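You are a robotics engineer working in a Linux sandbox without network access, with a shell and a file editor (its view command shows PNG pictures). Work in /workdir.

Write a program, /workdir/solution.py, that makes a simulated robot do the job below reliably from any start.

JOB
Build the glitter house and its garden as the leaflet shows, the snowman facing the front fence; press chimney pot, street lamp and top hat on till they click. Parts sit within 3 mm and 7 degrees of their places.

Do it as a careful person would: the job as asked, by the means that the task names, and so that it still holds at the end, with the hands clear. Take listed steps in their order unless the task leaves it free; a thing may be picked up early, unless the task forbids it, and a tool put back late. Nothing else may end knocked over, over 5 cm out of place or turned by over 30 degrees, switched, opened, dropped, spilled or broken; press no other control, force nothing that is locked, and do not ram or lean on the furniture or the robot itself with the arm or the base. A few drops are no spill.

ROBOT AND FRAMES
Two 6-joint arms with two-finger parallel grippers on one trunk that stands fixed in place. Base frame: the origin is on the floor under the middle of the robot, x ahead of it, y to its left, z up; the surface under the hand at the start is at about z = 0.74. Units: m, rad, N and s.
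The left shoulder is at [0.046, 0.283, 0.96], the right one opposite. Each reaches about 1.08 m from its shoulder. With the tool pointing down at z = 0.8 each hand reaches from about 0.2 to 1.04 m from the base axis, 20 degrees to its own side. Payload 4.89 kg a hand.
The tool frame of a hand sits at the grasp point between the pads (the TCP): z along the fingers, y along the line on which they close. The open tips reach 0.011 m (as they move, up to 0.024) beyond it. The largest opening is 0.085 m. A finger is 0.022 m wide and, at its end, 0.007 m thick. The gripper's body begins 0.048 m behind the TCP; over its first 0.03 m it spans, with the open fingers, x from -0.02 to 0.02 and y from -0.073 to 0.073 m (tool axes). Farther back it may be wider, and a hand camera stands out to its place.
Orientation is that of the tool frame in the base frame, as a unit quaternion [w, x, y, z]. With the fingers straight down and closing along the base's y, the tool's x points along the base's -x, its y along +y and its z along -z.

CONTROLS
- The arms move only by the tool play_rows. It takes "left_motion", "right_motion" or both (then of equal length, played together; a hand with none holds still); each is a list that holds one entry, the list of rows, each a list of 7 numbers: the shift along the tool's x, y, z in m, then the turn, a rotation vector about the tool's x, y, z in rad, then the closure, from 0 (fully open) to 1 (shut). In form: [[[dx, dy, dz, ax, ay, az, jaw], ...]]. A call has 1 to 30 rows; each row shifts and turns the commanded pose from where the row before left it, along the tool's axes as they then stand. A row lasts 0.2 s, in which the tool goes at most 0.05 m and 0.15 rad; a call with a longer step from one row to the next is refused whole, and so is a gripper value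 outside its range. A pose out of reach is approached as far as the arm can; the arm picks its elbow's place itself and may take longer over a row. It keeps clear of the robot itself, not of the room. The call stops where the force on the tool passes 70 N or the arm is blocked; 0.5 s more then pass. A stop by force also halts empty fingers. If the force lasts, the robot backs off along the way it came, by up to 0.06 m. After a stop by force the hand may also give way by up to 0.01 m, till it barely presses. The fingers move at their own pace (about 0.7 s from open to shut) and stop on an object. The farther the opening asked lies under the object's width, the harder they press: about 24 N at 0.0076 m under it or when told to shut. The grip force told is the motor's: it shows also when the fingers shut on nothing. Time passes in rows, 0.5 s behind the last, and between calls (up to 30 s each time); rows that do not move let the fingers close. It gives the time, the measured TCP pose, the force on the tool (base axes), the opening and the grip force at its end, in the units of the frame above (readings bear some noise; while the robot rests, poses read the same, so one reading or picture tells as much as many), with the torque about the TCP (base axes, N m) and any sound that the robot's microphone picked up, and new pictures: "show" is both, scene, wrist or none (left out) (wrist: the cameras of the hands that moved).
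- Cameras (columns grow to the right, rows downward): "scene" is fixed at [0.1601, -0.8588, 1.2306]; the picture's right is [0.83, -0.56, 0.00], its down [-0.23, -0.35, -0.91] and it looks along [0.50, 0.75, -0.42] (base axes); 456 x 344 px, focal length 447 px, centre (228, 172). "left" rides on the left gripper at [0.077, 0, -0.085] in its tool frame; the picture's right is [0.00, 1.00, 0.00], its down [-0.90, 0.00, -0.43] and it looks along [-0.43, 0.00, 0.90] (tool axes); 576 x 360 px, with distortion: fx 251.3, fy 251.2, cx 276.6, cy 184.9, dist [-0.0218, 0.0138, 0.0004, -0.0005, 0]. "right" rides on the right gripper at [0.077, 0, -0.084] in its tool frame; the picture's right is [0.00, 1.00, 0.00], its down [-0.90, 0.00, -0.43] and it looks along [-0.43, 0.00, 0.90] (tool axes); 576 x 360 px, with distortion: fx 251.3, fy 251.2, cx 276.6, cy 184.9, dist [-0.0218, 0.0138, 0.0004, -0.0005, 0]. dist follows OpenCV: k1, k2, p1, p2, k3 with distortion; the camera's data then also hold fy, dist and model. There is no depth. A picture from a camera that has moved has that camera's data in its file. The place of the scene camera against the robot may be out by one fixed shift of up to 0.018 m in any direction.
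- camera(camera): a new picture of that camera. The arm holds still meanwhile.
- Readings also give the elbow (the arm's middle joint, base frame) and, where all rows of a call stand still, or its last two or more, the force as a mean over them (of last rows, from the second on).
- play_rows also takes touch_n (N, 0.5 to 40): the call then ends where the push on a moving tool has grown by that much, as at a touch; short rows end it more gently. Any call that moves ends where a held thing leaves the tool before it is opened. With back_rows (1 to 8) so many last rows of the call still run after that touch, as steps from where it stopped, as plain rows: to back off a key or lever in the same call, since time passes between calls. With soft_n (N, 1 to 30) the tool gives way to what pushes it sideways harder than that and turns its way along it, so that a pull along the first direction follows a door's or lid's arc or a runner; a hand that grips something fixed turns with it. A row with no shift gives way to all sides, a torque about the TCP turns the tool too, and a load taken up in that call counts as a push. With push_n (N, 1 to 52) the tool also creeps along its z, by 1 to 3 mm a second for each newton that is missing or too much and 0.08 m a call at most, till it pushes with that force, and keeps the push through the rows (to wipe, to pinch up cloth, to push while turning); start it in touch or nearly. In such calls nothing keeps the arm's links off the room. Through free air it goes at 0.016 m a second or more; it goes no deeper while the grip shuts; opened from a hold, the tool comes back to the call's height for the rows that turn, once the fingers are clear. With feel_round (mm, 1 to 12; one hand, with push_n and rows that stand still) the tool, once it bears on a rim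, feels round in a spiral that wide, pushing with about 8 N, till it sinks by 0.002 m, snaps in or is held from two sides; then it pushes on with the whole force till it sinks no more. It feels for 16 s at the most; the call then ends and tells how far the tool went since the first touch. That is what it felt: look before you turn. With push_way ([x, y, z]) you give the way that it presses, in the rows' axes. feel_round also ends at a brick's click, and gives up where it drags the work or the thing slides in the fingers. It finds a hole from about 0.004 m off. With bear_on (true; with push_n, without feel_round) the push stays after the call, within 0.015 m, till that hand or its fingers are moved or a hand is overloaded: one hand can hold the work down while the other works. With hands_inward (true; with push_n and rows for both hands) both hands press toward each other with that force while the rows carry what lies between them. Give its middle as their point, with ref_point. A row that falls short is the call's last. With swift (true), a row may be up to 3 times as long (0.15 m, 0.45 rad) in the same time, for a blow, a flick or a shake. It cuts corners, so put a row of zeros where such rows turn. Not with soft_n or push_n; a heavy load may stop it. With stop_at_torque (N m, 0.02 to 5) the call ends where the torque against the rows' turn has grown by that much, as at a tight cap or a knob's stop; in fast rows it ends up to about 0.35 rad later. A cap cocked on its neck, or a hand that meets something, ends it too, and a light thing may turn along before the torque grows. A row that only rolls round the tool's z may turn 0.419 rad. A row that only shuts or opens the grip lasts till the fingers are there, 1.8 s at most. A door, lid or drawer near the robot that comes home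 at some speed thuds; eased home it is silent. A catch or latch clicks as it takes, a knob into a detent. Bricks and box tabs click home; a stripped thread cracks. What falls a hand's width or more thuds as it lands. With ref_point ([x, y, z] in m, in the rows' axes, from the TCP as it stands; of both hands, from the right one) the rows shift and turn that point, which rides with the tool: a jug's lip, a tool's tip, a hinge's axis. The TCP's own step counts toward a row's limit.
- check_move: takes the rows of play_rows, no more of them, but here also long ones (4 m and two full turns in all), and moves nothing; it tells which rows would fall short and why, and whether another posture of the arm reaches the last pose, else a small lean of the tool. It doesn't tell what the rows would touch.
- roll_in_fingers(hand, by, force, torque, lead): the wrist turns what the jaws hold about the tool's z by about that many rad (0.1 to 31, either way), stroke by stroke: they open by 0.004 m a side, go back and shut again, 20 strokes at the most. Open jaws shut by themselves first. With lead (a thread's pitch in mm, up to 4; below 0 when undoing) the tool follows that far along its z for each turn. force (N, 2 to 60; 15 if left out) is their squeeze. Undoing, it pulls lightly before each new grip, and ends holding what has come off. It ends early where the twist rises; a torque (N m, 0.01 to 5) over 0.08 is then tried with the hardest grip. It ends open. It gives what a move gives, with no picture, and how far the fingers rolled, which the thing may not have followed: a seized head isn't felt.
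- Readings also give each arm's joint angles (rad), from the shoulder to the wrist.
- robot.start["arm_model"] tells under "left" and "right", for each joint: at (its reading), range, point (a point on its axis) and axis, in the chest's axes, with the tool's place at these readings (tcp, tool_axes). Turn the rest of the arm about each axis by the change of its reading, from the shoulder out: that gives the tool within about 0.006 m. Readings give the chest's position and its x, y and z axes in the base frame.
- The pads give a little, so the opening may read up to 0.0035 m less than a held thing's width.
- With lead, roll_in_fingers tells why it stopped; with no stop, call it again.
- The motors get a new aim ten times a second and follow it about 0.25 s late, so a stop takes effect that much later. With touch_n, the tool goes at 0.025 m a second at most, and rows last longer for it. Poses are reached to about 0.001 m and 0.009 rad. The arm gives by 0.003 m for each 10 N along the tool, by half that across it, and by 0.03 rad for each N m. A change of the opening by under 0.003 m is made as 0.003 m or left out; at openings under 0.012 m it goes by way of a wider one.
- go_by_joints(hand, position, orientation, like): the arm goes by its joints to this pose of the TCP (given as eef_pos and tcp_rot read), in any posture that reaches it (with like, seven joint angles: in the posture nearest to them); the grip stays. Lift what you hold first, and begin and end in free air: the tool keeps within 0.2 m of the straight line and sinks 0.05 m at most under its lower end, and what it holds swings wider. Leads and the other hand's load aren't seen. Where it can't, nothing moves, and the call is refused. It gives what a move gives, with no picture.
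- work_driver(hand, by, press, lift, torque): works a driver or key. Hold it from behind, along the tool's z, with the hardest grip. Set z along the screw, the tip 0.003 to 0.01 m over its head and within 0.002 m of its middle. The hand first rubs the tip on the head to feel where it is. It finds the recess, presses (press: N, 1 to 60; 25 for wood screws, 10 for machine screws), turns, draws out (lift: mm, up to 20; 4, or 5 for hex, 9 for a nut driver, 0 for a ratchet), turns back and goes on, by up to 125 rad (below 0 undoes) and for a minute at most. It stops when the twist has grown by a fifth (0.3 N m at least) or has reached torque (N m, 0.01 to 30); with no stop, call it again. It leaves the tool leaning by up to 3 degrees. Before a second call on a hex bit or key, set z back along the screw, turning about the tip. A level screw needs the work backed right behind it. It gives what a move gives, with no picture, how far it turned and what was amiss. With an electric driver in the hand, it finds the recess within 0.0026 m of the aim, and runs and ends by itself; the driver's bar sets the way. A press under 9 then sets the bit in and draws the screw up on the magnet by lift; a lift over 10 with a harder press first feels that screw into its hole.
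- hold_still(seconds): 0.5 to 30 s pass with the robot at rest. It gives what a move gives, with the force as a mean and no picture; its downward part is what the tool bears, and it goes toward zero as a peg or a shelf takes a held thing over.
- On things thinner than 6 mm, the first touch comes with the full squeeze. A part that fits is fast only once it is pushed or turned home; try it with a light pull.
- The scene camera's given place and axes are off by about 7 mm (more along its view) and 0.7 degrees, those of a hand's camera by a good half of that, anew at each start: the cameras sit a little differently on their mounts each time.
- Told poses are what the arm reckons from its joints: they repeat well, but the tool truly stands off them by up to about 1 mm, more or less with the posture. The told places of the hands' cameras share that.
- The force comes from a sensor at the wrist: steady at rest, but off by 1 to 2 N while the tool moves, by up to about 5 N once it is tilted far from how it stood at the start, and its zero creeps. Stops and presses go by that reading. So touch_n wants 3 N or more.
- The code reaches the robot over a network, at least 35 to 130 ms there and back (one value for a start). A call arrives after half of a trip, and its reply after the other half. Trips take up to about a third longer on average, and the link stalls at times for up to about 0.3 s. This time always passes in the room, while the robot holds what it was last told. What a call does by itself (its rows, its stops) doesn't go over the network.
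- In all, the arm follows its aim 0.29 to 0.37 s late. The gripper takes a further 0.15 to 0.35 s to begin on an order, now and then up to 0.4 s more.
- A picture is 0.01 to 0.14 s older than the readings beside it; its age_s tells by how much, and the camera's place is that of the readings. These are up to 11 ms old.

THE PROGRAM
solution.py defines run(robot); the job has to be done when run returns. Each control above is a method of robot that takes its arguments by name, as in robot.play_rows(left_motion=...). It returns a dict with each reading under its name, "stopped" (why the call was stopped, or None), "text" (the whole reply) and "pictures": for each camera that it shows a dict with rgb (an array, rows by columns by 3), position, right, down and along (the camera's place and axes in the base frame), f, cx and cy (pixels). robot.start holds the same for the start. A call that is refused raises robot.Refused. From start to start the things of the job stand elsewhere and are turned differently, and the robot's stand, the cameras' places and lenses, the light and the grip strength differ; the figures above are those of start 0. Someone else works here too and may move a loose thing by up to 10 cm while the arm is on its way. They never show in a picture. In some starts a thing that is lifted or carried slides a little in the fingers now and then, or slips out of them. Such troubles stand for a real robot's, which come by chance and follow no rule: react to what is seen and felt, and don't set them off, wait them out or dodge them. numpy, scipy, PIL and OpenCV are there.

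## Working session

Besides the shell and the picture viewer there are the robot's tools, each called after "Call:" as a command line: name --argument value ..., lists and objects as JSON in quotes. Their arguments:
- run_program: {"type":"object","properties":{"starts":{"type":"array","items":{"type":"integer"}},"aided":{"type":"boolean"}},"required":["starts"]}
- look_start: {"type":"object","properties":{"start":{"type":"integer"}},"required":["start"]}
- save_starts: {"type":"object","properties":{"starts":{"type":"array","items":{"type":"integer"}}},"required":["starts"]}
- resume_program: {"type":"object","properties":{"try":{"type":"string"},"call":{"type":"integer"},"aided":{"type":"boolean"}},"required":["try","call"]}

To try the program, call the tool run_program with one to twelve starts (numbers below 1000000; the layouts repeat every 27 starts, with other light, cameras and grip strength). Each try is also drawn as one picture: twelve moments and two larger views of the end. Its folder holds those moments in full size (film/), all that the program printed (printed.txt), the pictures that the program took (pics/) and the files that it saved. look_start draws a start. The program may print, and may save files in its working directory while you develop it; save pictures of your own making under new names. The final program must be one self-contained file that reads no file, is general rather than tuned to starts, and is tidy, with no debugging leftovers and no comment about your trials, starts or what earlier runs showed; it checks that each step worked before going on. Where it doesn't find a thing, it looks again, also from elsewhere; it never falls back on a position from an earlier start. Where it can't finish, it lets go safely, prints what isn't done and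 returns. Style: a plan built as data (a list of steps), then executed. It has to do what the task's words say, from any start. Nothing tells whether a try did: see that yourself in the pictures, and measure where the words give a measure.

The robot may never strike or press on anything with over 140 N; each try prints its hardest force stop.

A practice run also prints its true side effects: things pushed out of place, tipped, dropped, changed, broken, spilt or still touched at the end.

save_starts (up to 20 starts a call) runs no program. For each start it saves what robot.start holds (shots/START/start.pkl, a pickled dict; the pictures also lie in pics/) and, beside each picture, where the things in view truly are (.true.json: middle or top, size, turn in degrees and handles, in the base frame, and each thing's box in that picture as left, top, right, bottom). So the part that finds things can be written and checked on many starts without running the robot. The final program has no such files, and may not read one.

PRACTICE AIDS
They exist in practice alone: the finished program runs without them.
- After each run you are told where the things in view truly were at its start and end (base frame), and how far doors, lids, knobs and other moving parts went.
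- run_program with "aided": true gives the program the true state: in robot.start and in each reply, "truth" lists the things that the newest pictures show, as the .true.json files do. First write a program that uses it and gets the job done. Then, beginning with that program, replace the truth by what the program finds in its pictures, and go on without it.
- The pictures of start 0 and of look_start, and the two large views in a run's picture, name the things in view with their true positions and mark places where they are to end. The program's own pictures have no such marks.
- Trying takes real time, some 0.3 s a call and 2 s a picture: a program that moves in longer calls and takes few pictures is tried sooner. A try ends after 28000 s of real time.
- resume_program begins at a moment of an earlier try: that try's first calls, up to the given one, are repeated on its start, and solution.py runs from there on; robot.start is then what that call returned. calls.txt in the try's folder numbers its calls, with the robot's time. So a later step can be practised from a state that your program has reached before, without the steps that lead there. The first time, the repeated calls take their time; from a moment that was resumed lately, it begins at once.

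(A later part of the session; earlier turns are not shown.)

```bash
cd /workdir && cat src/30_plate.py src/35_parts.py
```

```text
# ---------------------------------------------------------------------------- the base plate

def opening_outlines():
    """Points along the rims of the plate's slots and holes, with their outward normals."""
    points, normals = [], []
    for x, y, *size in OPENINGS:
        if len(size) == 1:
            angles = np.linspace(0, 2 * math.pi, 12 + int(size[0] / 2), endpoint=False)
            ways = np.c_[np.cos(angles), np.sin(angles)]
            points += list([x, y] + ways * size[0] / 2)
            normals += list(ways)
            continue
        for axis in (0, 1):
            way, across = np.eye(2)[axis], np.eye(2)[1 - axis]
            spots = np.linspace(-0.42, 0.42, 8) if size[1 - axis] > 10 else (-0.1, 0.1)
            for sign in (-1, 1):
                points += [[x, y] + way * sign * size[axis] / 2 + across * t * size[1 - axis]
                           for t in spots]
                normals += [way * sign] * len(spots)
    pad = np.zeros((len(points), 1))
    return np.hstack([points, pad]) * MM, np.hstack([normals, pad])


RIM_POINTS, RIM_NORMALS = opening_outlines()


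def plate_pattern(cell):
    """The plate as seen from above: 1 for its top, 0 for its openings."""
    x, y = np.meshgrid(*(np.arange(-half + 6, half - 5, cell / MM) for half in PLATE_HALF),
                       indexing="ij")
    pattern = np.ones(x.shape, np.float32)
    for cx, cy, *size in OPENINGS:
        if len(size) == 1:
            pattern[np.hypot(x - cx, y - cy) < size[0] / 2] = 0
        else:
            pattern[(abs(x - cx) < size[0] / 2) & (abs(y - cy) < size[1] / 2)] = 0
    return cv2.GaussianBlur(pattern, (0, 0), 3 * MM / cell)


def match_plate(view, around, reach, yaws):
    """The best match of the plate's pattern near a pose: its score and the kit frame."""
    cell = 2 * MM
    pattern = plate_pattern(cell)
    steps = np.arange(-reach, reach, cell)
    best = (-1.0, around)
    for yaw in yaws:
        frame = around @ pose(axes=yawed(yaw))
        pixels = view.project(flat_grid(frame, steps, steps))
        flat = view.sample(view.rgb.min(2), pixels) * view.shows(pixels)
        flat = cv2.GaussianBlur(flat, (0, 0), 2.5 * MM / cell)
        flat[::2, ::2] += 0.03  # keeps blank areas from matching
        score = cv2.matchTemplate(flat, pattern, cv2.TM_CCOEFF_NORMED)
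        spot = np.unravel_index(score.argmax(), score.shape)
        middle = steps[0] + (np.array(spot) + (np.array(pattern.shape) - 1) / 2) * cell
        if score[spot] > best[0]:
            best = (float(score[spot]), frame @ pose([*middle, 0]))
    return best


def rim_edges(view, kit, reach):
    """Finds the rims in a picture: their kit points, their pixels and the normals there."""
    axes = kit[:3, :3].T
    points = carry(kit, RIM_POINTS)
    pixels, normals = image_normals(view, points, np.cross(UP, RIM_NORMALS) @ axes,
                                    RIM_NORMALS @ axes)
    steps = np.arange(-reach, reach + 0.01, 0.25)
    light = cv2.GaussianBlur(view.rgb.min(2) ** 2.2, (0, 0), 0.6)
    lines = pixels[:, None] + normals[:, None] * steps[:, None]
    values = map_coordinates(light, [lines[..., 1], lines[..., 0]], order=3, mode="nearest")
    slope = np.gradient(values, axis=1)
    offset, strength, inner = peak_offsets(slope, steps, slope.argmax(1))
    good = inner & (strength > 0.03 * values.max(1)) & (strength > 0.004) & view.shows(pixels, 6)
    return RIM_POINTS[good], (pixels + normals * offset[:, None])[good], normals[good]


def rim_misses(view, kit, edges, eye):
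    points, pixels, normals = edges
    return np.sum((view.project(carry(kit, points), eye) - pixels) * normals, 1)


def level_nudged(kit, change):
    return nudged(kit, [change[0], change[1], change[2], 0, 0, change[3]])


def calibrate(views, kit):
    """Solves for the kit frame and the mounting error of the camera that took the views.

    Returns the kit frame and the share of the rims that the solution explains.
    """
    camera = views[0].camera
    spread = np.r_[np.array([4, 4, 12]) * MM, np.full(3, 0.8 * DEG), np.full(3, 50 * MM), 0.3,
                   np.full(3 * len(views), 0.3 * MM)]
    state = np.r_[camera.error, np.zeros(len(spread) - 6)] / spread

    def misses(scaled, edges):
        x = scaled * spread
        found = [rim_misses(view, level_nudged(kit, x[6:10]), seen,
                            shifted(nudged(view.told, x[:6]), slack))
                 for view, seen, slack in zip(views, edges, x[10:].reshape(-1, 3))]
        return np.concatenate(found)

    for reach in (14, 12, 9, 6, 4, 2.5, 2):
        edges = [rim_edges(view, level_nudged(kit, (state * spread)[6:10]), reach)
                 for view in views]
        loose = np.r_[np.ones(10), np.full(len(state) - 10, 1 if reach < 5 else 5)]
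        state = least_squares(
            lambda s: np.r_[softened(misses(s, edges), reach / 6), s * loose * reach / 6],
            state, max_nfev=12).x
        camera.error = (state * spread)[:6]
    solved = level_nudged(kit, (state * spread)[6:10])
    seen = sum(view.shows(view.project(carry(solved, RIM_POINTS)), 6).sum() for view in views)
    return solved, np.sum(abs(misses(state, edges)) < 0.6) / max(seen, 1)


def softened(misses, scale):
    """Residuals whose squares grow only slowly beyond the scale."""
    return np.sign(misses) * scale * np.sqrt(np.log1p((misses / scale) ** 2))



def plate_white(views, kit):
    """The colour in which the camera shows the white plate."""
    spots = flat_grid(kit, np.linspace(-0.07, 0.07, 20), np.linspace(-0.11, 0.11, 30))
    seen = [view.sample(view.rgb, pixels)[view.shows(pixels) & (pixels[..., 1] < view.centre[1])]
            for view in views for pixels in [view.project(spots)]]
    return np.median(np.vstack(seen), 0)


# ---------------------------------------------------------------------------- seeing the parts

# Ranges of hue (degrees), saturation and brightness (1 is the plate's), and how telling each is.
COLOURS = {
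    "green": ((70, 140), (0.3, 1), (0.08, 0.7), 1),
    "purple": ((250, 335), (0.22, 1), (0.08, 0.7), 1),
    "red": ((-14, 9), (0.33, 1), (0.2, 2), 1),
    "crimson": ((-14, 10), (0.72, 1), (0.15, 0.8), 1),
    "clay": ((12, 24), (0.6, 1), (0.22, 2), 1),
    "umber": ((-10, 30), (0.55, 1), (0, 0.4), 0.7),
    "blue": ((200, 265), (0.2, 1), (0.12, 0.8), 1.5),
    "yellow": ((43, 62), (0.62, 1), (0.45, 2), 1.5),
    "amber": ((34, 46), (0.64, 1), (0.5, 2), 2),
    "pink": ((-28, 4), (0.17, 0.58), (0.45, 2), 1),
    "mint": ((95, 175), (0.15, 0.6), (0.35, 2), 1),
    "black": ((0, 360), (0, 0.42), (0, 0.33), 1),
    "white": ((0, 360), (0, 0.2), (0.6, 2), 0.5),
    "pale": ((0, 360), (0, 0.24), (0.3, 2), 1),
    "cream": ((0, 360), (0, 0.33), (0.45, 2), 0.15),
    "wood": ((26, 35), (0.42, 0.72), (0.35, 2), 0.2),
}


def ramp(value, low, high, soft):
    return np.clip(1 + np.minimum(value - low, high - value) / soft, 0, 1)


def coloured(view, colour):
    """How much each pixel looks like the colour, from 0 to 1."""
    if "hsv" not in view.cache:
        balanced = view.soft / view.camera.white.astype(np.float32)
        hue, saturation, value = cv2.split(cv2.cvtColor(balanced, cv2.COLOR_RGB2HSV))
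        view.cache["hsv"] = hue, saturation * value / np.maximum(value, 0.18), value
    if colour not in view.cache:
        hue, saturation, value = view.cache["hsv"]
        (first, last), saturations, values, _ = COLOURS[colour]
        off = abs((hue - (first + last) / 2 + 180) % 360 - 180)
        view.cache[colour] = (ramp(off, -1e3, (last - first) / 2, 3 + (last - first) / 10)
                              * ramp(saturation, *saturations, 0.1) * ramp(value, *values, 0.1))
    return view.cache[colour]


def strokes(image, faint):
    """The edges in an image as two maps: the cosine and sine of their doubled directions.
    Edges much stronger than faint ones all count alike."""
    x, y = (np.atleast_3d(cv2.Scharr(image, -1, *way, scale=1 / 32)) for way in ((1, 0), (0, 1)))
    xx, yy, xy = (cv2.GaussianBlur(product.mean(2), (0, 0), 0.6) for product in (x * x, y * y, x * y))
    return np.array([xx - yy, 2 * xy]) / (xx + yy + faint ** 2)


def lattice(low, high, step):
    xs, ys = (np.arange(a, b + step, step) for a, b in zip(low, high))
    return np.stack(np.meshgrid(xs, ys), -1)


class Sight:
    """A view together with how far one can see in it before a known body is in the way."""

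    def __init__(self, view, bodies):
        self.view, self.eye = view, view.eye
        pixels = lattice((0, 0), view.size - 2, 2)
        if "rays" not in view.cache:
            view.cache["rays"] = view.rays(pixels.reshape(-1, 2)).reshape(*pixels.shape[:2], 3)
        self.rays = view.cache["rays"]
        hand = Body([*fingers(whole_mm(view.gap)), HOUSING[0][0]], view.tool)
        depth = np.where(np.isfinite(self.depths([hand])), 0, np.minimum(self.depths(bodies), 9))
        self.depth = cv2.erode(depth.astype(np.float32), np.ones((3, 3), np.uint8))
        self.unclaimed = 1 - self.covered([body for body in bodies if body.pieces[0].colour])

    def covered(self, bodies):
        """1 where the picture shows any of the bodies."""
        return cv2.resize(np.float32(np.isfinite(self.depths(bodies))), tuple(self.view.size))

    def depths(self, bodies):
        nearest = np.full(self.rays.shape[:2], np.inf)
        for body in bodies:
            for piece in body.pieces:
                corners = carry(body.frame, piece.corners)
                ahead = (corners - self.eye[:3, 3]) @ self.eye[:3, 2] > 0.01
                window = np.s_[:, :]
                if ahead.all():
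                    pixels = self.view.project(corners) / 2
                    low, high = (np.maximum(edge, 0).astype(int)
                                 for edge in (pixels.min(0) - 3, pixels.max(0) + 4))
                    window = np.s_[low[1]:high[1], low[0]:high[0]]
                rays = self.rays[window]
                if ahead.any() and rays.size:
                    found = first_hits([piece], body.frame, self.eye[:3, 3], rays.reshape(-1, 3))[1]
                    nearest[window] = np.minimum(nearest[window], found.reshape(rays.shape[:2]))
        return nearest

    def slotless(self):
        """1 in the picture, apart from where it shows an empty slot."""
        dark = self.view.soft.max(2) < 0.35 * self.view.camera.white.max()
        return 1 - cv2.dilate(np.float32(dark & (self.covered(MOUTHS) > 0)), np.ones((7, 7), np.uint8))

    def telltale(self, colour):
        """What gives a part of this key colour away. A pale one shows only by its many edges."""
        seen = coloured(self.view, colour)
        if colour == "pale":
            seen = np.hypot(*strokes(self.view.rgb, 0.03)) * cv2.dilate(seen, None) * self.slotless
            seen *= self.covered(FIXTURES[len(FLOORS):]) == 0
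        return seen * cv2.erode(self.unclaimed, None)

    def distance(self, points):
        return (points - self.eye[:3, 3]) @ self.eye[:3, 2]

    def free(self, pixels, distance):
        """Whether something at this distance would show at these pixels."""
        column, row = np.moveaxis(np.clip(np.round(pixels / 2), 0, np.array(self.depth.shape[::-1]) - 1), -1, 0)
        return self.view.shows(pixels) & (self.depth[row.astype(int), column.astype(int)] > distance - 4 * MM)

    def colours(self, kind, frame, pixels):
        """The part's colour at each pixel, or an empty string, and the part's distance there."""
        index, depth = first_hits(SHAPES[kind], frame, self.eye[:3, 3], self.view.rays(pixels.reshape(-1, 2)))
        names = np.array([piece.colour for piece in SHAPES[kind]] + [""])
        return names[index].reshape(pixels.shape[:-1]), depth.reshape(pixels.shape[:-1])


class Template:
    """A part as one picture would show it, to be compared with that picture at many shifts."""

    def __init__(self, sight, kind, frame, shifts):
        view, middle = sight.view, middle_of(kind, frame)
        corners, distance = view.project(carry(frame, CORNERS[kind])), sight.distance(middle)
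        low, high, scale = corners.min(0), corners.max(0), view.focal[0] / distance
        step = math.sqrt(np.prod(high - low)) / (24 if len(shifts) > 1 else 48)
        step = max(1.0, 1.2 * MM * scale if kind == "fence" else step)
        moves = (view.project(middle + shifts) - view.project(middle)) / step
        reach = math.ceil(abs(moves).max()) + 1
        self.sight, self.frame, self.cell, self.moves = sight, frame, step / scale, moves + reach
        self.pixels = lattice(low - (reach + 3) * step, high + (reach + 3) * step, step)
        self.inner = self.pixels[reach:-reach, reach:-reach]
        self.names, self.depth = sight.colours(kind, frame, self.inner)
        self.body = np.float32(self.names != "")
        distance -= 20 * MM
        if len(shifts) == 1:
            distance = np.pad(np.where(self.body, self.depth, distance), reach, "edge")
        self.free = np.float32(sight.free(self.pixels, distance))
        self.share = self.summed(self.free, self.body) / (self.body.sum() + 1e-6)

    def seen(self, image):
        return self.sight.view.sample(image, self.pixels)

    def summed(self, image, mask):
        """The sum of what shows of the image under the mask, for each shift."""
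        sums = cv2.matchTemplate(image * self.free, mask, cv2.TM_CCORR)
        return self.sight.view.sample(sums, self.moves[None])[0]

    def colour_match(self, colour):
        """How well one of the part's colours matches, and how much that counts."""
        own, seen = np.float32(self.names == colour), self.seen(coloured(self.sight.view, colour))
        around = np.maximum(cv2.dilate(own, None, iterations=2), self.body) - own
        union = np.maximum(self.summed(self.free, own) + self.summed(seen, around), 0) + 0.01
        return self.summed(seen, own) / union, COLOURS[colour][3] * np.sqrt(union) * self.cell

    def edge_match(self):
        """How well the edges of a pale flat part match, and how much of its face shows."""
        sight, view = self.sight, self.sight.view
        rays = view.rays(self.inner.reshape(-1, 2)).reshape(*self.body.shape, 3)
        hits = sight.eye[:3, 3] + rays * np.minimum(self.depth, 9)[..., None]
        face = self.body * (abs(carry(inverse(self.frame), hits)[..., 0]) > 2.45 * MM)
        drawn = strokes(cv2.GaussianBlur(self.body + face, (0, 0), 0.6), 0.25)
        found = strokes(self.seen(view.soft), 0.015) * self.seen(sight.slotless)
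        fit = sum(map(self.summed, found, drawn)) / (self.summed(self.free, np.hypot(*drawn)) + 1)
        area = np.maximum(self.summed(self.free, face), 0)
        paleness = self.summed(self.seen(coloured(view, "pale")), face) / (area + 1)
        return 2 * fit * np.minimum(1, 1.3 * paleness), area * self.cell ** 2


def likeness(sights, kind, frame, shifts=np.zeros((1, 3)), only=None):
    """How well the pictures match the part, and what share of it shows, for each shift."""
    middle, nothing = middle_of(kind, frame), np.zeros(len(shifts))
    templates = [Template(sight, kind, frame, shifts) for sight in sights
                 if sight.distance(middle) > 0.06 and sight.view.shows(sight.view.project(middle), -20)]
    if kind == "fence" and not only:
        doubt, matches = (20 * MM) ** 2, [one.edge_match() for one in templates]
    else:
        colours = [only] if only else {piece.colour for piece in SHAPES[kind]}
        doubt, matches = 1e-9, [one.colour_match(colour) for one in templates for colour in colours]
    weight = sum((weight for _, weight in matches), nothing)
    score = sum((fit * weight for fit, weight in matches), nothing)
    share = np.mean([one.share for one in templates] or [nothing], 0)
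    return score / (weight + doubt), share * weight / (weight + doubt)


def outline(sight, kind, frame):
    """Visible points where the part's colours end: in its own frame, with normals and colours."""
    view, found = sight.view, []
    for piece in SHAPES[kind]:
        corners = view.project(carry(frame, piece.corners))
        ring = cv2.convexHull(corners.astype(np.float32), returnPoints=False)[:, 0]
        ring = np.r_[ring, ring[0]]
        sides = np.diff(corners[ring], axis=0)
        ends = np.r_[0, np.cumsum(np.linalg.norm(sides, axis=1))]
        at = np.linspace(0, ends[-1], int(np.clip(ends[-1] / 2.5, 8, 120)), endpoint=False) + 0.01
        points = np.stack([np.interp(at, ends, values) for values in piece.corners[ring].T], 1)
        along = unit(sides[np.minimum(np.searchsorted(ends, at), len(sides)) - 1])
        found.append((points, np.c_[along[:, 1], -along[:, 0]], np.full(len(at), piece.colour)))
    points, normals, names = map(np.concatenate, zip(*found))
    places = carry(frame, points)
    pixels = view.project(places)
    (inside, outside), (depth, _) = sight.colours(kind, frame, np.stack([pixels - 0.3 * normals, pixels + 1.2 * normals]))
    good = ((inside == names) & (outside != names) & sight.free(pixels, sight.distance(places))
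            & (depth > sight.distance(places) - 8 * MM) & view.shows(pixels, 4))
    return points[good], normals[good], names[good]


def edges(sight, kind, frame, reach):
    """Looks for the part's outline: its points, their pixels, normals and weights."""
    view = sight.view
    points, normals, names = outline(sight, kind, frame)
    pixels = view.project(carry(frame, points))
    if not len(points):
        return points, pixels, normals, np.zeros(0)
    steps = np.arange(-reach - 2, reach + 2.01, 0.5)
    lines = pixels[:, None] + normals[:, None] * steps[:, None]
    values = view.sample(view.soft, lines, smooth=True)
    slope = np.linalg.norm(values[:, 5:-3] - values[:, 3:-5], axis=2)
    own = np.zeros(lines.shape[:2])
    for colour in np.unique(names):
        own[names == colour] = view.sample(coloured(view, colour), lines[names == colour])
    drop = (own[:, :-8] + own[:, 2:-6] - own[:, 6:-2] - own[:, 8:]) / 2
    peaks = slope >= cv2.dilate(slope, np.ones((1, 3), np.uint8))
    merit = peaks * np.minimum(slope, 0.15) * (0.2 + np.maximum(drop, -0.2)) / (1 + (steps[4:-4] / reach) ** 2)
    best = merit.argmax(1)
    offset, _, inner = peak_offsets(slope, steps[4:-4], best)
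    weights = np.clip(merit[np.arange(len(best)), best] / 0.05 - 0.05, 0, 1) * inner
    return points, pixels + normals * offset[:, None], normals, weights


def refine(sights, kind, frame, spread, axes=np.eye(3), reaches=(6, 4, 3, 2, 2)):
    """Fits the part's outline to the pictures, starting from a pose that is trusted as far as
    the spread says (three shifts and three turns, in the given axes).

    Returns the pose and the share of the outline that was found.
    """
    middle = carry(frame, MIDDLES[kind])

    def moved(state):
        change = state * spread
        return shifted(spun_about(frame, middle, axes @ change[3:]), axes @ change[:3])

    def misses(state):
        at = moved(state)
        return np.concatenate([np.sum((sight.view.project(carry(at, points), sight.eye) - pixels) * normals, 1)
                               for sight, (points, pixels, normals, _) in zip(sights, found)])

    state = np.zeros(6)
    for reach in reaches:
        found = [edges(sight, kind, moved(state), reach) for sight in sights]
        weights = np.concatenate([seen[3] for seen in found])
        if len(weights) < 8:
            return frame, 0.0
        miss = misses(state)
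        rates = np.stack([misses(state + 0.01 * way) - miss for way in np.eye(6)], 1) / 0.01
        change = np.zeros(6)
        for scale in np.linspace(reach / 2, max(reach / 5, 0.5), 6):
            trust = weights / (1 + ((miss + rates @ change) / scale) ** 2) / (2 + scale) ** 2
            change = -np.linalg.solve(rates.T * trust @ rates + np.eye(6), rates.T * trust @ miss + state)
        state += change
    return moved(state), float(np.mean((abs(misses(state)) < 1) * np.minimum(weights * 3, 1)))
```

```bash
cd /workdir && cat src/38_find.py src/40_relief.py src/50_hand.py
```

```text
# ---------------------------------------------------------------------------- finding the parts

Found = namedtuple("Found", "score frame")
NOTHING = Found(0.0, None)
FREE_FIT = np.r_[np.full(3, 6 * MM), np.full(3, 15 * DEG)]
LEVEL_FIT = np.array([4 * MM, 4 * MM, MM, 0.05 * DEG, 0.05 * DEG, 10 * DEG])
SLOT_FIT = np.r_[MM, MM, 0.05 * MM, np.full(3, 0.05 * DEG)]
HELD_FIT = np.array([1.5 * MM, 0.3 * MM, 3 * MM, 0.3 * DEG, 2 * DEG, 0.3 * DEG])
LEVELS = np.array([TABLE, BOARD, -9, RACK, 0]) * MM


def best_of(found):
    return max(found, key=lambda one: one.score, default=NOTHING)


def colour_spots(sights, kind, xs, ys, count):
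    """Places in a stretch of the kit frame at which the pictures agree on the part's key colour."""
    key, radius = KINDS[kind].key, KINDS[kind].radius * MM
    cell = max(3 * MM, radius / 3)
    heights = np.arange(TABLE * MM + radius / 2, 0.055, 2 * cell)
    places = np.stack([flat_grid(pose(), np.arange(*xs, cell), np.arange(*ys, cell), z)
                       for z in heights])
    flat = places.reshape(-1, places.shape[2], 3)
    votes, seen = np.zeros((2, *flat.shape[:2]))
    for sight in sights:
        view = sight.view
        blur = 0.5 * radius * view.focal[0] / np.linalg.norm(flat.mean((0, 1)) - sight.eye[:3, 3])
        pixels = view.project(flat, sight.eye)
        free = sight.free(pixels, sight.distance(flat) + 4 * MM)
        patches = sight.telltale(key)
        near, wide = (cv2.GaussianBlur(patches, (0, 0), b) for b in (blur, 3 * blur))
        free &= view.sample(sight.unclaimed, pixels) > 0.5
        votes += free * view.sample(np.sqrt(np.maximum(near - wide, 0)), pixels)
        seen += free
    votes = (votes / np.maximum(seen + 0.5, 2.5)).reshape(places.shape[:3])
    spots, least = [], max(0.08, 0.45 * votes.max())
    while len(spots) < count and votes.max() > least:
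        spots.append(places[np.unravel_index(votes.argmax(), votes.shape)])
        votes[np.linalg.norm(places[..., :2] - spots[-1][:2], axis=-1) < 8 * MM + 1.5 * radius] = 0
    return spots


def resting_poses(kind, spot):
    """The ways in which the part may rest or lean with its key colour over the spot."""
    key, _, tilts, turns, _ = KINDS[kind]
    centre = UP * np.mean([p.corners[:, 2].mean() for p in SHAPES[kind] if p.colour == key])
    on_plate = FLOORS[-1].distance(np.array([[spot[0], spot[1], -MM]]))[0] < 0
    for tilt in (*tilts, *(lean for lean in (32, 62, 145) if lean < max(tilts))):
        span = 360 if tilt % 180 else 360 // turns if turns else 1
        for yaw in range(0, span, 12 if kind == "fence" else 20):
            axes = yawed(yaw * DEG) @ pitched(tilt * DEG)
            frame = pose(spot - axes @ centre, axes)
            yield raised(frame, (0 if on_plate else BOARD * MM) - lowest(kind, frame))


def judged(sights, kind, frame, found_share):
    score, share = likeness(sights, kind, frame)
    return Found(float(score[0] * min(1, share[0] / 0.4) * (0.4 + 0.6 * found_share)), frame)


def climbed(sights, kind, frame):
    """The best match near a pose, reached by trying ever smaller turns and shifts."""
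    cube = np.array(list(itertools.product(range(-2, 3), repeat=3)))
    best = Found(-1, frame)
    for size, axis, sign in itertools.product((8, 5, 3, 2), np.eye(3), (1, -1)):
        shifts = cube * size / 5 * MM
        tried = best.frame @ spun_about(pose(), MIDDLES[kind], axis * sign * size * DEG)
        scores = likeness(sights, kind, tried, shifts)[0]
        best = best_of([best, Found(scores.max(), shifted(tried, shifts[scores.argmax()]))])
    return best.frame


def settled(sights, kind, frame):
    """Fits the part freely and then, where that explains the pictures as well, as resting level."""
    if kind == "fence":
        frame = climbed(sights, kind, frame)
    wide = {"roof": (12, 9, 6, 4, 3), "fence": ()}.get(kind, (6, 4, 3))
    frame, share = refine(sights, kind, frame, FREE_FIT, reaches=(*wide, 2, 2))
    free = judged(sights, kind, frame, share)
    tilt = min(np.array(KINDS[kind].tilts) * DEG, key=lambda t: abs(t - tilt_of(frame)))
    lean = unit(np.cross(UP, frame[:3, 2])) * (tilt - tilt_of(frame))
    level = spun_about(frame, middle_of(kind, frame), lean)
    drop = min(LEVELS - lowest(kind, level), key=abs)
    if abs(drop) > 3 * MM or np.linalg.norm(lean) * MIDDLES[kind][2] > 2.5 * MM:
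        return free
    level, level_share = refine(sights, kind, raised(level, drop), LEVEL_FIT, reaches=(3, 2, 2))
    return judged(sights, kind, level, level_share) if level_share > share - 0.08 else free


def faced(sights, snowman):
    """The snowman spun about its own axis till its nose lies where the pictures show it, and then
    finely till its buttons and eyes do."""
    spun = [snowman @ pose(axes=yawed(angle * DEG)) for angle in range(0, 360, 8)]
    nose = best_of(Found(likeness(sights, "snowman", frame, only="clay")[0][0], frame)
                   for frame in spun)
    score, rough = settled(sights, "snowman", nose.frame)
    angles = np.arange(-12, 12.1, 0.5)
    spun = [rough @ pose(axes=yawed(angle * DEG)) for angle in angles]
    places, outward = carry_all(spun, COALS), unit(COALS * [1, 1, 0]) @ rough[:3, :3].T
    dark = -0.02 * (angles / 12) ** 2
    for sight in sights:
        pixels = sight.view.project(places)
        light = sight.view.sample(sight.view.soft, pixels, smooth=True).mean(2)
        facing = np.sum(unit(sight.eye[:3, 3] - places.mean(0)) * outward, 1)
        shown = sight.free(pixels, sight.distance(places)).all(0) * np.maximum(facing - 0.15, 0)
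        dark += (1 - light / (light.max(0) + 0.01)) @ shown
    return Found(score, spun[dark.argmax()])


def recognise(sights, kind, spots):
    """The part's best explanations of the pictures near the spots, best first."""
    reach = (7 + 0.6 * KINDS[kind].radius) * MM
    steps = np.linspace(-reach, reach, 15)
    shifts = np.array([(x, y, z * MM) for x in steps for y in steps for z in (-9, 0, 9)])
    rough = {}
    for number, spot in enumerate(spots):
        for frame in resting_poses(kind, spot):
            score, share = likeness(sights, kind, frame, shifts)
            score *= np.minimum(1, share / 0.4)
            group = number, round(tilt_of(frame), 1), round(heading(frame) / 2)
            if score.max() > rough.get(group, NOTHING).score:
                rough[group] = Found(score.max(), shifted(frame, shifts[score.argmax()]))
    best = sorted(rough.values(), key=lambda found: -found.score)[:5]
    fitted = [settled(sights, kind, one.frame) for one in best if one.score > 0.6 * best[0].score]
    return sorted(fitted, key=lambda found: -found.score)


def in_slot(sights, kind, slot):
    """How well the pictures show the flat part standing in the slot, and where exactly."""
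    return judged(sights, kind, *refine(sights, kind, slot, SLOT_FIT, reaches=(3, 2, 2)))


def overlaps(kind, frame, parts):
    inner = middle_of(kind, frame) + 0.6 * (carry(frame, part_skin(kind)) - middle_of(kind, frame))
    inside = [piece.distance(carry(inverse(part.frame), inner)) < 2 * MM
              for part in parts for piece in part.pieces]
    return np.mean(np.any(inside or [[False]], 0)) > 0.3


def seen_in_hand(sight, kind, frame):
    """Where a held part is now, given where it was; it may have slid or turned between the pads."""
    closing, fingerway = sight.view.tool[:3, 1:3].T
    axes = np.stack([unit(np.cross(closing, UP)), closing, unit(UP - closing * closing[2])], 1)
    ways = [-UP, fingerway] if angle_between(-UP, fingerway) > 15 * DEG else [-UP]
    guesses = [frame] + [shifted(frame, way * slide * MM) for way in ways for slide in (4, 8, 12, 16)]
    guesses += [spun_about(frame, middle_of(kind, frame), closing * angle * DEG)
                for angle in (-24, -16, -8, 8, 16, 24)]
    fits = [judged([sight], kind, *refine([sight], kind, guess, HELD_FIT, axes, reaches=(4, 3, 2, 2)))
            for guess in guesses]
    best = best_of(fits)
    return best if best.score > 1.15 * fits[0].score else fits[0]


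# ---------------------------------------------------------------------------- room to move

MAP_CORNER, MAP_SIZE = np.array([-400, -800]), np.array([800, 1500])
MOST_ROOM = 12


def map_cells(points):
    return np.clip(np.rint(points[..., :2] / MM).astype(int) - MAP_CORNER, 0, MAP_SIZE - 1)


def painted(heights, bodies):
    """A map of heights, one cell to the millimetre, with the bodies added."""
    heights = heights.copy()
    for body, piece in ((body, piece) for body in bodies for piece in body.pieces):
        corners = carry(body.frame, piece.corners)
        (x0, y0), (x1, y1) = map_cells(corners.min(0)), map_cells(corners.max(0)) + 1
        spots = (np.mgrid[x0:x1, y0:y1].reshape(2, -1).T + MAP_CORNER) * MM
        sky = corners.mean(0) + 1000 * UP
        depth = first_hits([piece], body.frame, sky, np.c_[spots, np.zeros(len(spots))] - sky)[1]
        window = heights[x0:x1, y0:y1]
        window[:] = np.maximum(window, (sky[2] * (1 - depth)).reshape(window.shape))
    return heights


@functools.lru_cache(None)
def bare_heights():
    return painted(np.full(MAP_SIZE, -0.5, np.float32), FIXTURES)


def afloat(kind, frame):
    """The pose, raised where it would have the part slightly sunk into the bench."""
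    points = carry(frame, CORNERS[kind])
    sunk = np.max(bare_heights()[tuple(map_cells(points).T)] - points[:, 2])
    return raised(frame, sunk) if 0 < sunk < 3.5 * MM else frame


class Relief:
    """The bench as seen from above, and the same grown by one millimetre after another."""

    def __init__(self, parts):
        self.parts, self.heights = parts, painted(bare_heights(), parts)
        self.layers = np.empty((MOST_ROOM, *MAP_SIZE), np.float32)
        grown = self.heights + np.float32(MM)
        for i in range(MOST_ROOM):
            kernel = cv2.getStructuringElement(cv2.MORPH_CROSS if i % 2 else cv2.MORPH_RECT, (3, 3))
            grown = self.layers[i] = cv2.dilate(grown, kernel) + np.float32(0.25 * MM)

    def depth(self, points, layer=None):
        """How far the points lie under the relief."""
        x, y = np.moveaxis(map_cells(points), -1, 0)
        return (self.heights if layer is None else self.layers[layer])[x, y] - points[..., 2]

    def room(self, points):
        """How many whole millimetres each set of points stays clear, on any vertical way."""
        room = np.full(points.shape[:-1], MOST_ROOM)
        near = self.depth(points, -1) > 0
        x, y = map_cells(points[near]).T
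        room[near] = np.sum(self.layers[:, x, y] < points[near][:, 2], 0)
        return room.min(-1)

    def lift(self, tools, skin):
        """By how much the tool poses have to rise for the skin to pass over everything."""
        return max(0.0, self.depth(carry_all(tools, skin), -1).max() + 10 * MM)

    def free_spots(self, count):
        """Places on the board, at the side of the loose parts, that are far from anything."""
        bare = abs(self.heights - BOARD * MM) < MM
        bare[:, map_cells(np.zeros(3))[1]:] = False
        edge, tall = (cv2.distanceTransform(mask.astype(np.uint8), cv2.DIST_L2, 5)
                      for mask in (bare, self.heights < 3 * MM))
        openness = np.minimum(edge, 30) + np.minimum(tall, 80) * (edge > 18)
        for _ in range(count):
            x, y = np.unravel_index(openness.argmax(), openness.shape)
            if edge[x, y] > 18:
                yield np.array([*(MAP_CORNER + (x, y)), BOARD]) * MM
            cv2.circle(openness, (int(y), int(x)), 45, 0, -1)


# ---------------------------------------------------------------------------- the arms

LENS = np.array([0.077, 0, -0.085])
LENS_ALONG = unit([-0.43, 0, 0.903])
LENS_DOWN = unit([-0.903, 0, -0.43])


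def tool_axes(yaw, tilt=0.0):
    """The tool turned about the vertical, its fingers tilted away from its camera's side."""
    return yawed(yaw) @ pitched(-tilt) @ DOWN


def viewing(target, yaw, tilt, distance, height=-0.25):
    """The tool pose from which the camera sees the target at this height in its picture."""
    axes = tool_axes(yaw, tilt)
    return pose(target - axes @ (LENS + unit(LENS_ALONG + height * LENS_DOWN) * distance), axes)


class Arm:
    """The kinematics of one arm."""

    def __init__(self, start, side, base):
        model = start["arm_model"][side]
        chest = base @ pose(start["chest position"], np.array(start["chest axes"]).T)
        self.used = [i for i, axis in enumerate(model["axis"]) if any(axis)]
        self.home = np.array(model["at"])[self.used]
        self.limits = np.array(model["range"])[self.used]
        self.points = carry(chest, np.array(model["point"])[self.used])
        self.axes = unit(np.array(model["axis"])[self.used] @ chest[:3, :3].T)
        self.tool = chest @ pose(model["tcp"], np.array(model["tool_axes"]).T)

    def forward(self, joints):
        """The tool's pose, and each joint's place and axis."""
        moved, points, axes = np.eye(4), [], []
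        for point, axis, angle in zip(self.points, self.axes, joints - self.home):
            points.append(carry(moved, point))
            axes.append(moved[:3, :3] @ axis)
            moved = moved @ spun_about(pose(), point, axis * angle)
        return moved @ self.tool, np.array(points), np.array(axes)

    def bearing(self, place):
        """The direction of the arm's plane when the tool is at this place."""
        reach = place[:2] - self.points[0, :2]
        offset = (self.tool[:3, 3] - self.points[0]) @ self.axes[1]
        sideways = np.clip(offset / np.linalg.norm(reach), -1, 1)
        return math.atan2(reach[1], reach[0]) - math.asin(sideways)

    def angles(self, tool):
        """The tool's lean (two numbers) and its roll, counted as the wrist can reach it."""
        lean = swing(-UP, tool[:3, 2])
        roll = heading(turn(-lean) @ tool[:3, :3] @ DOWN)
        bearing = self.bearing(tool[:3, 3] - tool[:3, 2] * 0.24)
        return np.array([lean[0], lean[1], bearing + wrapped(roll - bearing)])

    def between(self, a, b, step, turn_step=0.12):
        """Poses after a up to b, along a straight line and without wrapping the wrist."""
        first, change = self.angles(a), self.angles(b) - self.angles(a)
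        way = b[:3, 3] - a[:3, 3]
        count = max(1, math.ceil(np.linalg.norm(way) / step),
                    math.ceil((np.linalg.norm(change[:2]) + abs(change[2])) / turn_step))
        poses = []
        for share in np.arange(1, count + 1) / count:
            lean_x, lean_y, roll = first + change * share
            poses.append(pose(a[:3, 3] + way * share, turn([lean_x, lean_y, 0]) @ tool_axes(roll)))
        return poses

    def solve(self, tool):
        """Whether the arm reaches the tool pose with ease."""
        joints = self.home.copy()
        stages = self.between(self.tool, tool, 0.2, 0.6)
        for goal in stages + [tool] * 4:
            now, points, axes = self.forward(joints)
            miss = np.r_[goal[:3, 3] - now[:3, 3], turn_vector(goal[:3, :3] @ now[:3, :3].T)]
            rates = np.c_[np.cross(axes, now[:3, 3] - points), axes].T
            change = np.linalg.solve(rates.T @ rates + 1e-4 * np.eye(6), rates.T @ miss)
            joints += change / max(1.0, abs(change).max())
        inside = np.all((joints > self.limits[:, 0] + 0.12) & (joints < self.limits[:, 1] - 0.12))
        return bool(inside and abs(miss).max() < 2 * MM and abs(math.sin(joints[4])) > 0.35)


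class Hand:
    """Moves one hand and keeps its latest readings."""

    def __init__(self, robot, side):
        self.robot, self.side, self.camera = robot, side, Camera()
        self.sign = 1 if side == "left" else -1
        self.base = pose()
        self.arm = Arm(robot.start, side, self.base)
        self.jaw, self.holding, self.clicked = 0.0, False, False
        self.reach, self.barred = {}, []
        self.read(robot.start)
        self.aim = self.now

    def work_in(self, frame):
        """From now on all poses are given in this frame."""
        self.base, self.aim, self.now = (inverse(frame) @ p for p in (self.base, self.aim, self.now))
        self.arm, self.reach = Arm(self.robot.start, self.side, self.base), {}

    def parking(self):
        return self.base @ pose([0.38, 0.55 * self.sign, 1.1], DOWN)

    def read(self, reply):
        w, x, y, z = reply[self.side + "_tcp_rot"]
        axes = Rotation.from_quat([x, y, z, w]).as_matrix()
        self.now = self.base @ pose(reply[self.side + "_eef_pos"], axes)
        self.gap = reply[self.side + "_finger_gap"]
        self.force = np.array(reply[self.side + "_ft_force"])
        self.clicked |= any(sound in str(reply.get("heard")) for sound in ("snap", "click"))

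    def view(self):
        picture = self.robot.camera(camera=self.side)["pictures"][self.side]
        return View(picture, self.camera, self.base, self.now, self.gap)

    def motion(self, poses):
        """The rows that take the commanded pose through the poses."""
        steps = [inverse(a) @ b for a, b in zip([self.aim, *poses], poses)]
        rows = [[float(v) for v in (*s[:3, 3], *turn_vector(s[:3, :3]), self.jaw)] for s in steps]
        return {self.side + "_motion": [rows]}

    def strain(self, tool):
        """A small cost for a wrist that is rolled far round."""
        return 0.04 * (1 + unit(tool[:2, 1]) @ [0, -1])

    def reaches(self, tool):
        key = (*np.rint(tool[:3, 3] / 0.04), *np.rint(tool[:3, :3] * 30).ravel())
        if key not in self.reach:
            self.reach[key] = self.arm.solve(tool)
        near = (apart(tool, barred) for barred in self.barred)
        return self.reach[key] and not any(way < 0.05 and angle < 0.35 for way, angle in near)

    def confirms(self, tool):
        """Asks the robot whether the arm keeps clear of its body there, with some room to spare."""
        spare = shifted(tool, 15 * MM * unit((self.base - tool)[:3, 3]))
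        poses = [*self.arm.between(self.aim, raised(spare, 0.08), 0.25, 0.6), spare]
        if "fall short" in self.robot.check_move(**self.motion(poses))["text"]:
            self.barred.append(tool)
            return False
        return True

    def play(self, poses, **options):
        """Takes the commanded pose through the poses, a row each. Returns why it stopped."""
        for first in range(0, len(poses), 30):
            batch = poses[first:first + 30]
            reply = self.robot.play_rows(**self.motion(batch), **options)
            self.read(reply)
            self.track_aim(batch, reply["stopped"], options)
            if self.holding and (reply["stopped"] or not self.pinches()):
                self.check_hold()
            if reply["stopped"]:
                return reply["stopped"]
        return None

    def pinches(self):
        """Whether something keeps the fingers from closing as far as they were told."""
        return self.gap > (1 - self.jaw) * FULL_GAP + 1.4 * MM

    def check_hold(self):
        self.read(self.robot.play_rows(**self.motion([self.aim] * 2)))
        if not self.pinches():
            self.holding = False
            raise Trouble(f"the part left the {self.side} hand")

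    def track_aim(self, batch, stopped, options):
        """Keeps the idea of the commanded pose in step with where the tool turns out to be."""
        way = -UP if "push_n" in options else unit(batch[-1][:3, 3] - self.aim[:3, 3])
        self.aim = batch[-1]
        if stopped or "push_n" in options:
            self.aim = shifted(self.aim, way * ((self.now - self.aim)[:3, 3] @ way))
        miss = (self.now - self.aim)[:3, 3]
        twist = turn_vector(self.now[:3, :3] @ self.aim[:3, :3].T)
        reset = "soft_n" in options or "measured" in (stopped or "")
        if reset or np.linalg.norm(miss) > 2.5 * MM or np.linalg.norm(twist) > 1.5 * DEG:
            self.aim = self.now
        elif way.any() and not options:
            self.aim = pose(self.aim[:3, 3] + 0.25 * miss, turn(0.15 * twist) @ self.aim[:3, :3])

    def move(self, goal, step=0.04):
        """Goes to the goal in a straight line through free air."""
        for slack in (2 * MM, 2 * MM, 3.5 * MM):
            stopped = self.play(self.arm.between(self.aim, goal, step))
            if stopped:
                raise Trouble(f"the {self.side} hand was stopped: {stopped}")
            if abs(self.now - goal)[:3, 3].max() < slack and abs(self.now - goal).max() < 15 * slack:
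                return
        self.barred.append(goal)
        raise Trouble(f"the {self.side} hand cannot reach its goal")

    def feel_to(self, goal, step=2 * MM, **options):
        """Goes toward the goal till it touches something. Returns whether it did."""
        return bool(self.play(self.arm.between(self.aim, goal, step), touch_n=4, **options))

    def lift_off(self):
        """Lifts the held part clear, giving way where it sticks in a slot."""
        top = self.now[2, 3] + 12 * MM
        for give in ({}, {"soft_n": 1.5}, {"soft_n": 1.5}):
            if give:
                self.play([self.aim] * 6, **give)
            if not self.feel_to(raised(self.aim, top - self.aim[2, 3]), **give):
                return
        raise Trouble("it is stuck")

    def push(self, force, **options):
        """Presses straight down for a moment."""
        way = [float(v) for v in -UP @ self.aim[:3, :3]]
        self.play([self.aim] * 5, push_n=force, push_way=way, **options)

    def open_to(self, gap):
        self.holding = False
        self.jaw = float(np.clip(1 - gap / FULL_GAP, 0, 1))
        self.play([self.aim])

    def travel(self, goal, relief, load=np.zeros((0, 3)), opening=None):
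        """Goes to the goal: straight up as far as needed, across, and straight down."""
        gaps = {whole_mm(self.gap), whole_mm(self.gap if opening is None else opening)}
        sagging = load - 10 * MM * UP @ goal[:3, :3]
        skin = np.vstack([load, sagging, *map(hand_skin, gaps)])
        ends = [raised(p, relief.lift([p], skin)) for p in (self.aim, goal)]
        extra = relief.lift(self.arm.between(*ends, 0.012), skin)
        first, last = (raised(p, extra) for p in ends)
        pace = 0.03 if self.holding else 0.04
        if first[2, 3] > self.aim[2, 3] + 2 * MM:
            self.move(first, step=0.012)
        if opening is not None:
            self.open_to(opening)
        if last[2, 3] > goal[2, 3] + 2 * MM:
            self.move(last, pace)
            self.move(goal, step=0.012)
        else:
            self.move(goal, pace)
```

```bash
cd /workdir && cat src/60_plan.py src/65_steps.py
```

```text
# ---------------------------------------------------------------------------- planning the moves

Berth = namedtuple("Berth", "cost tool opening")
Move = namedtuple("Move", "cost width held take leave")
NO_BERTH = Berth(math.inf, None, None)
NO_MOVE = Move(math.inf, None, None, None, None)


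@functools.lru_cache(None)
def grips(kind):
    """The ways to hold a part: their costs, widths (mm) and tool poses in the part's frame."""
    found = []
    for rank, (width, ways, half, bottom, top) in enumerate(HOLDS[kind]):
        patch = lattice((-half, bottom), (half, top), 1).reshape(-1, 2)
        step, most = (2, 130) if half < 5 else (5, 50)
        stances = [pose(axes=yawed(way * DEG)) for way in ways]
        if ways is ENDS:
            most, stances = 0, [pose(MIDDLES[kind], turn([way * DEG, 0, 0])) for way in ways]
        for pitch in range(-most, most + 1, 10):
            axes = tool_axes(0, pitch * DEG)
            across, along = (patch @ axes[::2, ::2]).T
            sideways = 1.5 * step * np.arange(-12, 13) + across.mean()
            for x, tip in itertools.product(sideways, np.arange(along.max() + 6, along.min(), -step)):
                touched = (abs(across - x) < PAD_HALF / MM - 2) & (along < tip - 1) & (along > tip - 30)
                if touched.sum() < 4:
                    continue
                spread = math.sqrt(12 * (across[touched].var() + along[touched].var()))
                cost = (0.3 * rank + (6 / spread) ** 2 + ((across[touched].mean() - x) / 20) ** 2
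                        + (patch[touched, 0].mean() / 35) ** 2 + (tip - along[touched].max() > 8) * 0.1)
                tool = pose(axes @ [x * MM, 0, tip * MM - tip_reach(width * MM)], axes)
                found += [(cost, width, stance @ tool) for stance in stances]
    return [np.array(column) for column in zip(*found)]


@functools.lru_cache(None)
def grips_cleanly(kind, index):
    """Whether the hand touches the part only where this grip means it to."""
    _, widths, tools = grips(kind)
    skin = carry(tools[index], hand_skin(int(widths[index]) + 4))
    return clearance(skin, [Body(SHAPES[kind], pose())], 2 * MM) > 1.2 * MM


def stance_costs(tools):
    """Prefers an upright hand whose jaws close level."""
    lean = np.arccos(np.clip(-tools[..., 2, 2], -1, 1)) / DEG
    cost = 0.4 * (lean / 60) ** 2 + 3 * tools[..., 2, 1] ** 2
    return np.where((lean < 68) & (abs(tools[..., 2, 1]) < 0.4), cost, math.inf)


def best_berth(hand, reliefs, tools, width, margins):
    """Of some tool poses, the one that leaves most room for the jaws: when they are opened by one
    of the margins in the first relief, and when they are closed to the width in the second."""
    costs = stance_costs(tools)
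    tools, costs, options = tools[np.isfinite(costs)], costs[np.isfinite(costs)], []
    closed = reliefs[1].room(carry_all(tools, hand_skin(width)))
    tools, costs, closed = tools[closed > 0], costs[closed > 0], closed[closed > 0]
    for opening in {min(width + 2 * margin, whole_mm(FULL_GAP)) for margin in margins}:
        skin = hand_skin(opening) + UP * (tip_reach(width * MM) - tip_reach(opening * MM))
        rooms = np.minimum(reliefs[0].room(carry_all(tools, skin)), closed + 1)
        options += [Berth(cost + 4 / room ** 2 + 0.002 * (opening - width) + hand.strain(tool),
                          tool, opening * MM) for tool, cost, room in zip(tools, costs, rooms) if room]
    options.sort(key=lambda berth: berth.cost)
    return next((berth for berth in options if hand.reaches(berth.tool)), NO_BERTH)


class Stand:
    """A part at one place in the relief of the others, with the room that each grip has there."""

    def __init__(self, hand, kind, frame, others, margins):
        self.hand, self.kind, self.margins = hand, kind, margins
        self.relief, self.rest = Relief([*others.parts, Body(SHAPES[kind], frame)]), others
        self.tools = equivalents(kind, frame)[None] @ grips(kind)[2][:, None]
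        self.least_costs = stance_costs(self.tools).min(1) + 0.1
        self.berths = {}

    def berth(self, index):
        if index not in self.berths:
            self.berths[index] = best_berth(self.hand, (self.relief, self.rest), self.tools[index],
                                            int(grips(self.kind)[1][index]), self.margins)
        return self.berths[index]


def cheapest_move(source, target, limit, whim):
    """The cheapest grip under the limit that suits both stands; whim stirs the choice a little."""
    costs, widths, tools = grips(source.kind)
    costs = costs + whim * np.random.default_rng().random(len(costs))
    bounds = costs + source.least_costs + target.least_costs
    best = NO_MOVE._replace(cost=limit)
    for index in np.argsort(bounds):
        if bounds[index] >= best.cost:
            break
        if grips_cleanly(source.kind, index):
            cost = costs[index] + source.berth(index).cost
            if cost + target.least_costs[index] < best.cost > cost + target.berth(index).cost:
                best = Move(cost + target.berth(index).cost, widths[index] * MM, inverse(tools[index]),
                            source.berth(index), target.berth(index))
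    return best if best.take else NO_MOVE


def best_move(source, target, limit, whim):
    """The cheapest move under the limit whose ends the robot confirms to be in reach."""
    while True:
        move = cheapest_move(source, target, limit, whim)
        if not move.take or all(source.hand.confirms(end.tool) for end in (move.take, move.leave)):
            return move
        source.berths, target.berths = {}, {}


def viewpoints(hand, kind, frame, others):
    """Two tool poses that show much of the part from well apart; the snowman from its front."""
    relief, rest = Relief([*others, Body(SHAPES[kind], frame)]), Relief(others)
    middle, points = middle_of(kind, frame), carry(frame, part_skin(kind))
    nearest = 0.125 + 1.6 * np.linalg.norm(points - middle, axis=1).max()
    options = []
    for yaw, tilt in itertools.product(range(-140, 141, 20), (5, 25, 38)):
        for distance in nearest + np.arange(0, 0.2, 0.025):
            tool = viewing(middle, yaw * DEG, tilt * DEG, distance)
            if not relief.lift([tool], hand_skin(whole_mm(hand.gap))):
                way = unit(carry(tool, LENS) - middle)
                lines = points[:, None] + np.outer(np.arange(0.012, 0.14, 0.004), way)
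                seen = points[np.all(rest.depth(lines) < 0, 1) & (points[:, 2] > BOARD * MM)]
                area = len(np.unique(np.rint(np.cross(seen, way) / (6 * MM)), axis=0))
                if kind == "snowman":
                    area *= 0.1 + max(0, -way @ frame[:3, 0])
                options.append((area / distance * (1 - hand.strain(tool)), way, tool))
                break
    options = [option for option in options if hand.reaches(option[2])]
    pairs = itertools.combinations(options, 2)
    best = max(pairs, key=lambda p: p[0][0] * p[1][0] * angle_between(p[0][1], p[1][1]) ** 2,
               default=())
    return sorted((tool for _, _, tool in best), key=lambda tool: abs(tool - hand.aim).sum())


# ---------------------------------------------------------------------------- the leaflet's steps

# How a part goes into its place: how deep (mm), the shifts (mm) and turns (degrees) at which to try
# for the way in, whether to feel round for it, whether it clicks, and how far (mm) from its place
# it may then be seen.
Fit = namedtuple("Fit", "depth probes feels clicks slack")
ROUND_ABOUT = sorted(((1.7 * (i + j / 2), 1.47 * j, 0) for i in range(-3, 4) for j in range(-3, 4)),
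                     key=lambda p: (round(math.hypot(*p), 1), math.atan2(*p[:2])))
SLOT = Fit(9, ((0, 0, 0), (1.5, 1.5, 0), (-1.5, -1.5, 0)), True, False, 4.5)
PEG = Fit(8, tuple(ROUND_ABOUT[:19]), False, True, 4.5)
TO_AND_FRO = ((0, 0, 0), *((side * x, 0, spin) for x, spin in (
    (0.9, 0), (1.8, 0), (0.5, 0.9), (0.5, -0.9), (1.4, 0.9), (1.4, -0.9), (2.8, 0)) for side in (1, -1)))
RIDGE = Fit(8, TO_AND_FRO, False, False, 3)
REST = Fit(4, ((0, 0, 0),), False, False, 0)

# The part's foot goes to place (mm) and yaw (degrees) on the plate, or on another part. It comes
# down aside of that (mm) where it has to get past something.
Step = namedtuple("Step", "name kind side fit place yaw on aside", defaults=(0, None, (0, 0)))
PLAN = [
    Step("tea light", "tea light", "right", SLOT, (40, 30, -9)),
    Step("right wall", "side wall", "left", SLOT, (40, -4.5, -9), yaw=90),
    Step("left wall", "side wall", "left", SLOT, (40, 64.5, -9), yaw=90),
    Step("door gable", "door gable", "left", SLOT, (10, 30, -9), aside=(-4, 0)),
    Step("back gable", "back gable", "left", SLOT, (70, 30, -9), aside=(4, 0)),
    Step("roof", "roof", "right", RIDGE, (40, 30, 40.8)),
    Step("chimney pot", "chimney pot", "right", PEG, (0, 0, 70), on="roof"),
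    Step("tall tree", "tall tree", "right", SLOT, (64, -50, -9)),
    Step("back tree", "small tree", "right", SLOT, (64, -110, -9)),
    Step("left tree", "small tree", "right", SLOT, (-4, 96, -9), aside=(-3, 5)),
    Step("street lamp", "street lamp", "right", PEG, (*LAMP_PEG, 0)),
    Step("snowman", "snowman", "right", SLOT, (-4, -76, -9)),
    Step("top hat", "top hat", "right", PEG, (0, 0, 51), on="snowman"),
    Step("gate", "gate", "left", SLOT, (-64, 30, -9)),
    Step("right fence", "fence", "left", SLOT, (-64, -83, -9)),
    Step("middle fence", "fence", "left", SLOT, (-64, -24, -9)),
    Step("left fence", "fence", "left", SLOT, (-64, 84, -9)),
    Step("side fence", "fence", "left", SLOT, (-28, -127, -9), yaw=90),
]
STEPS = {step.name: step for step in PLAN}
```

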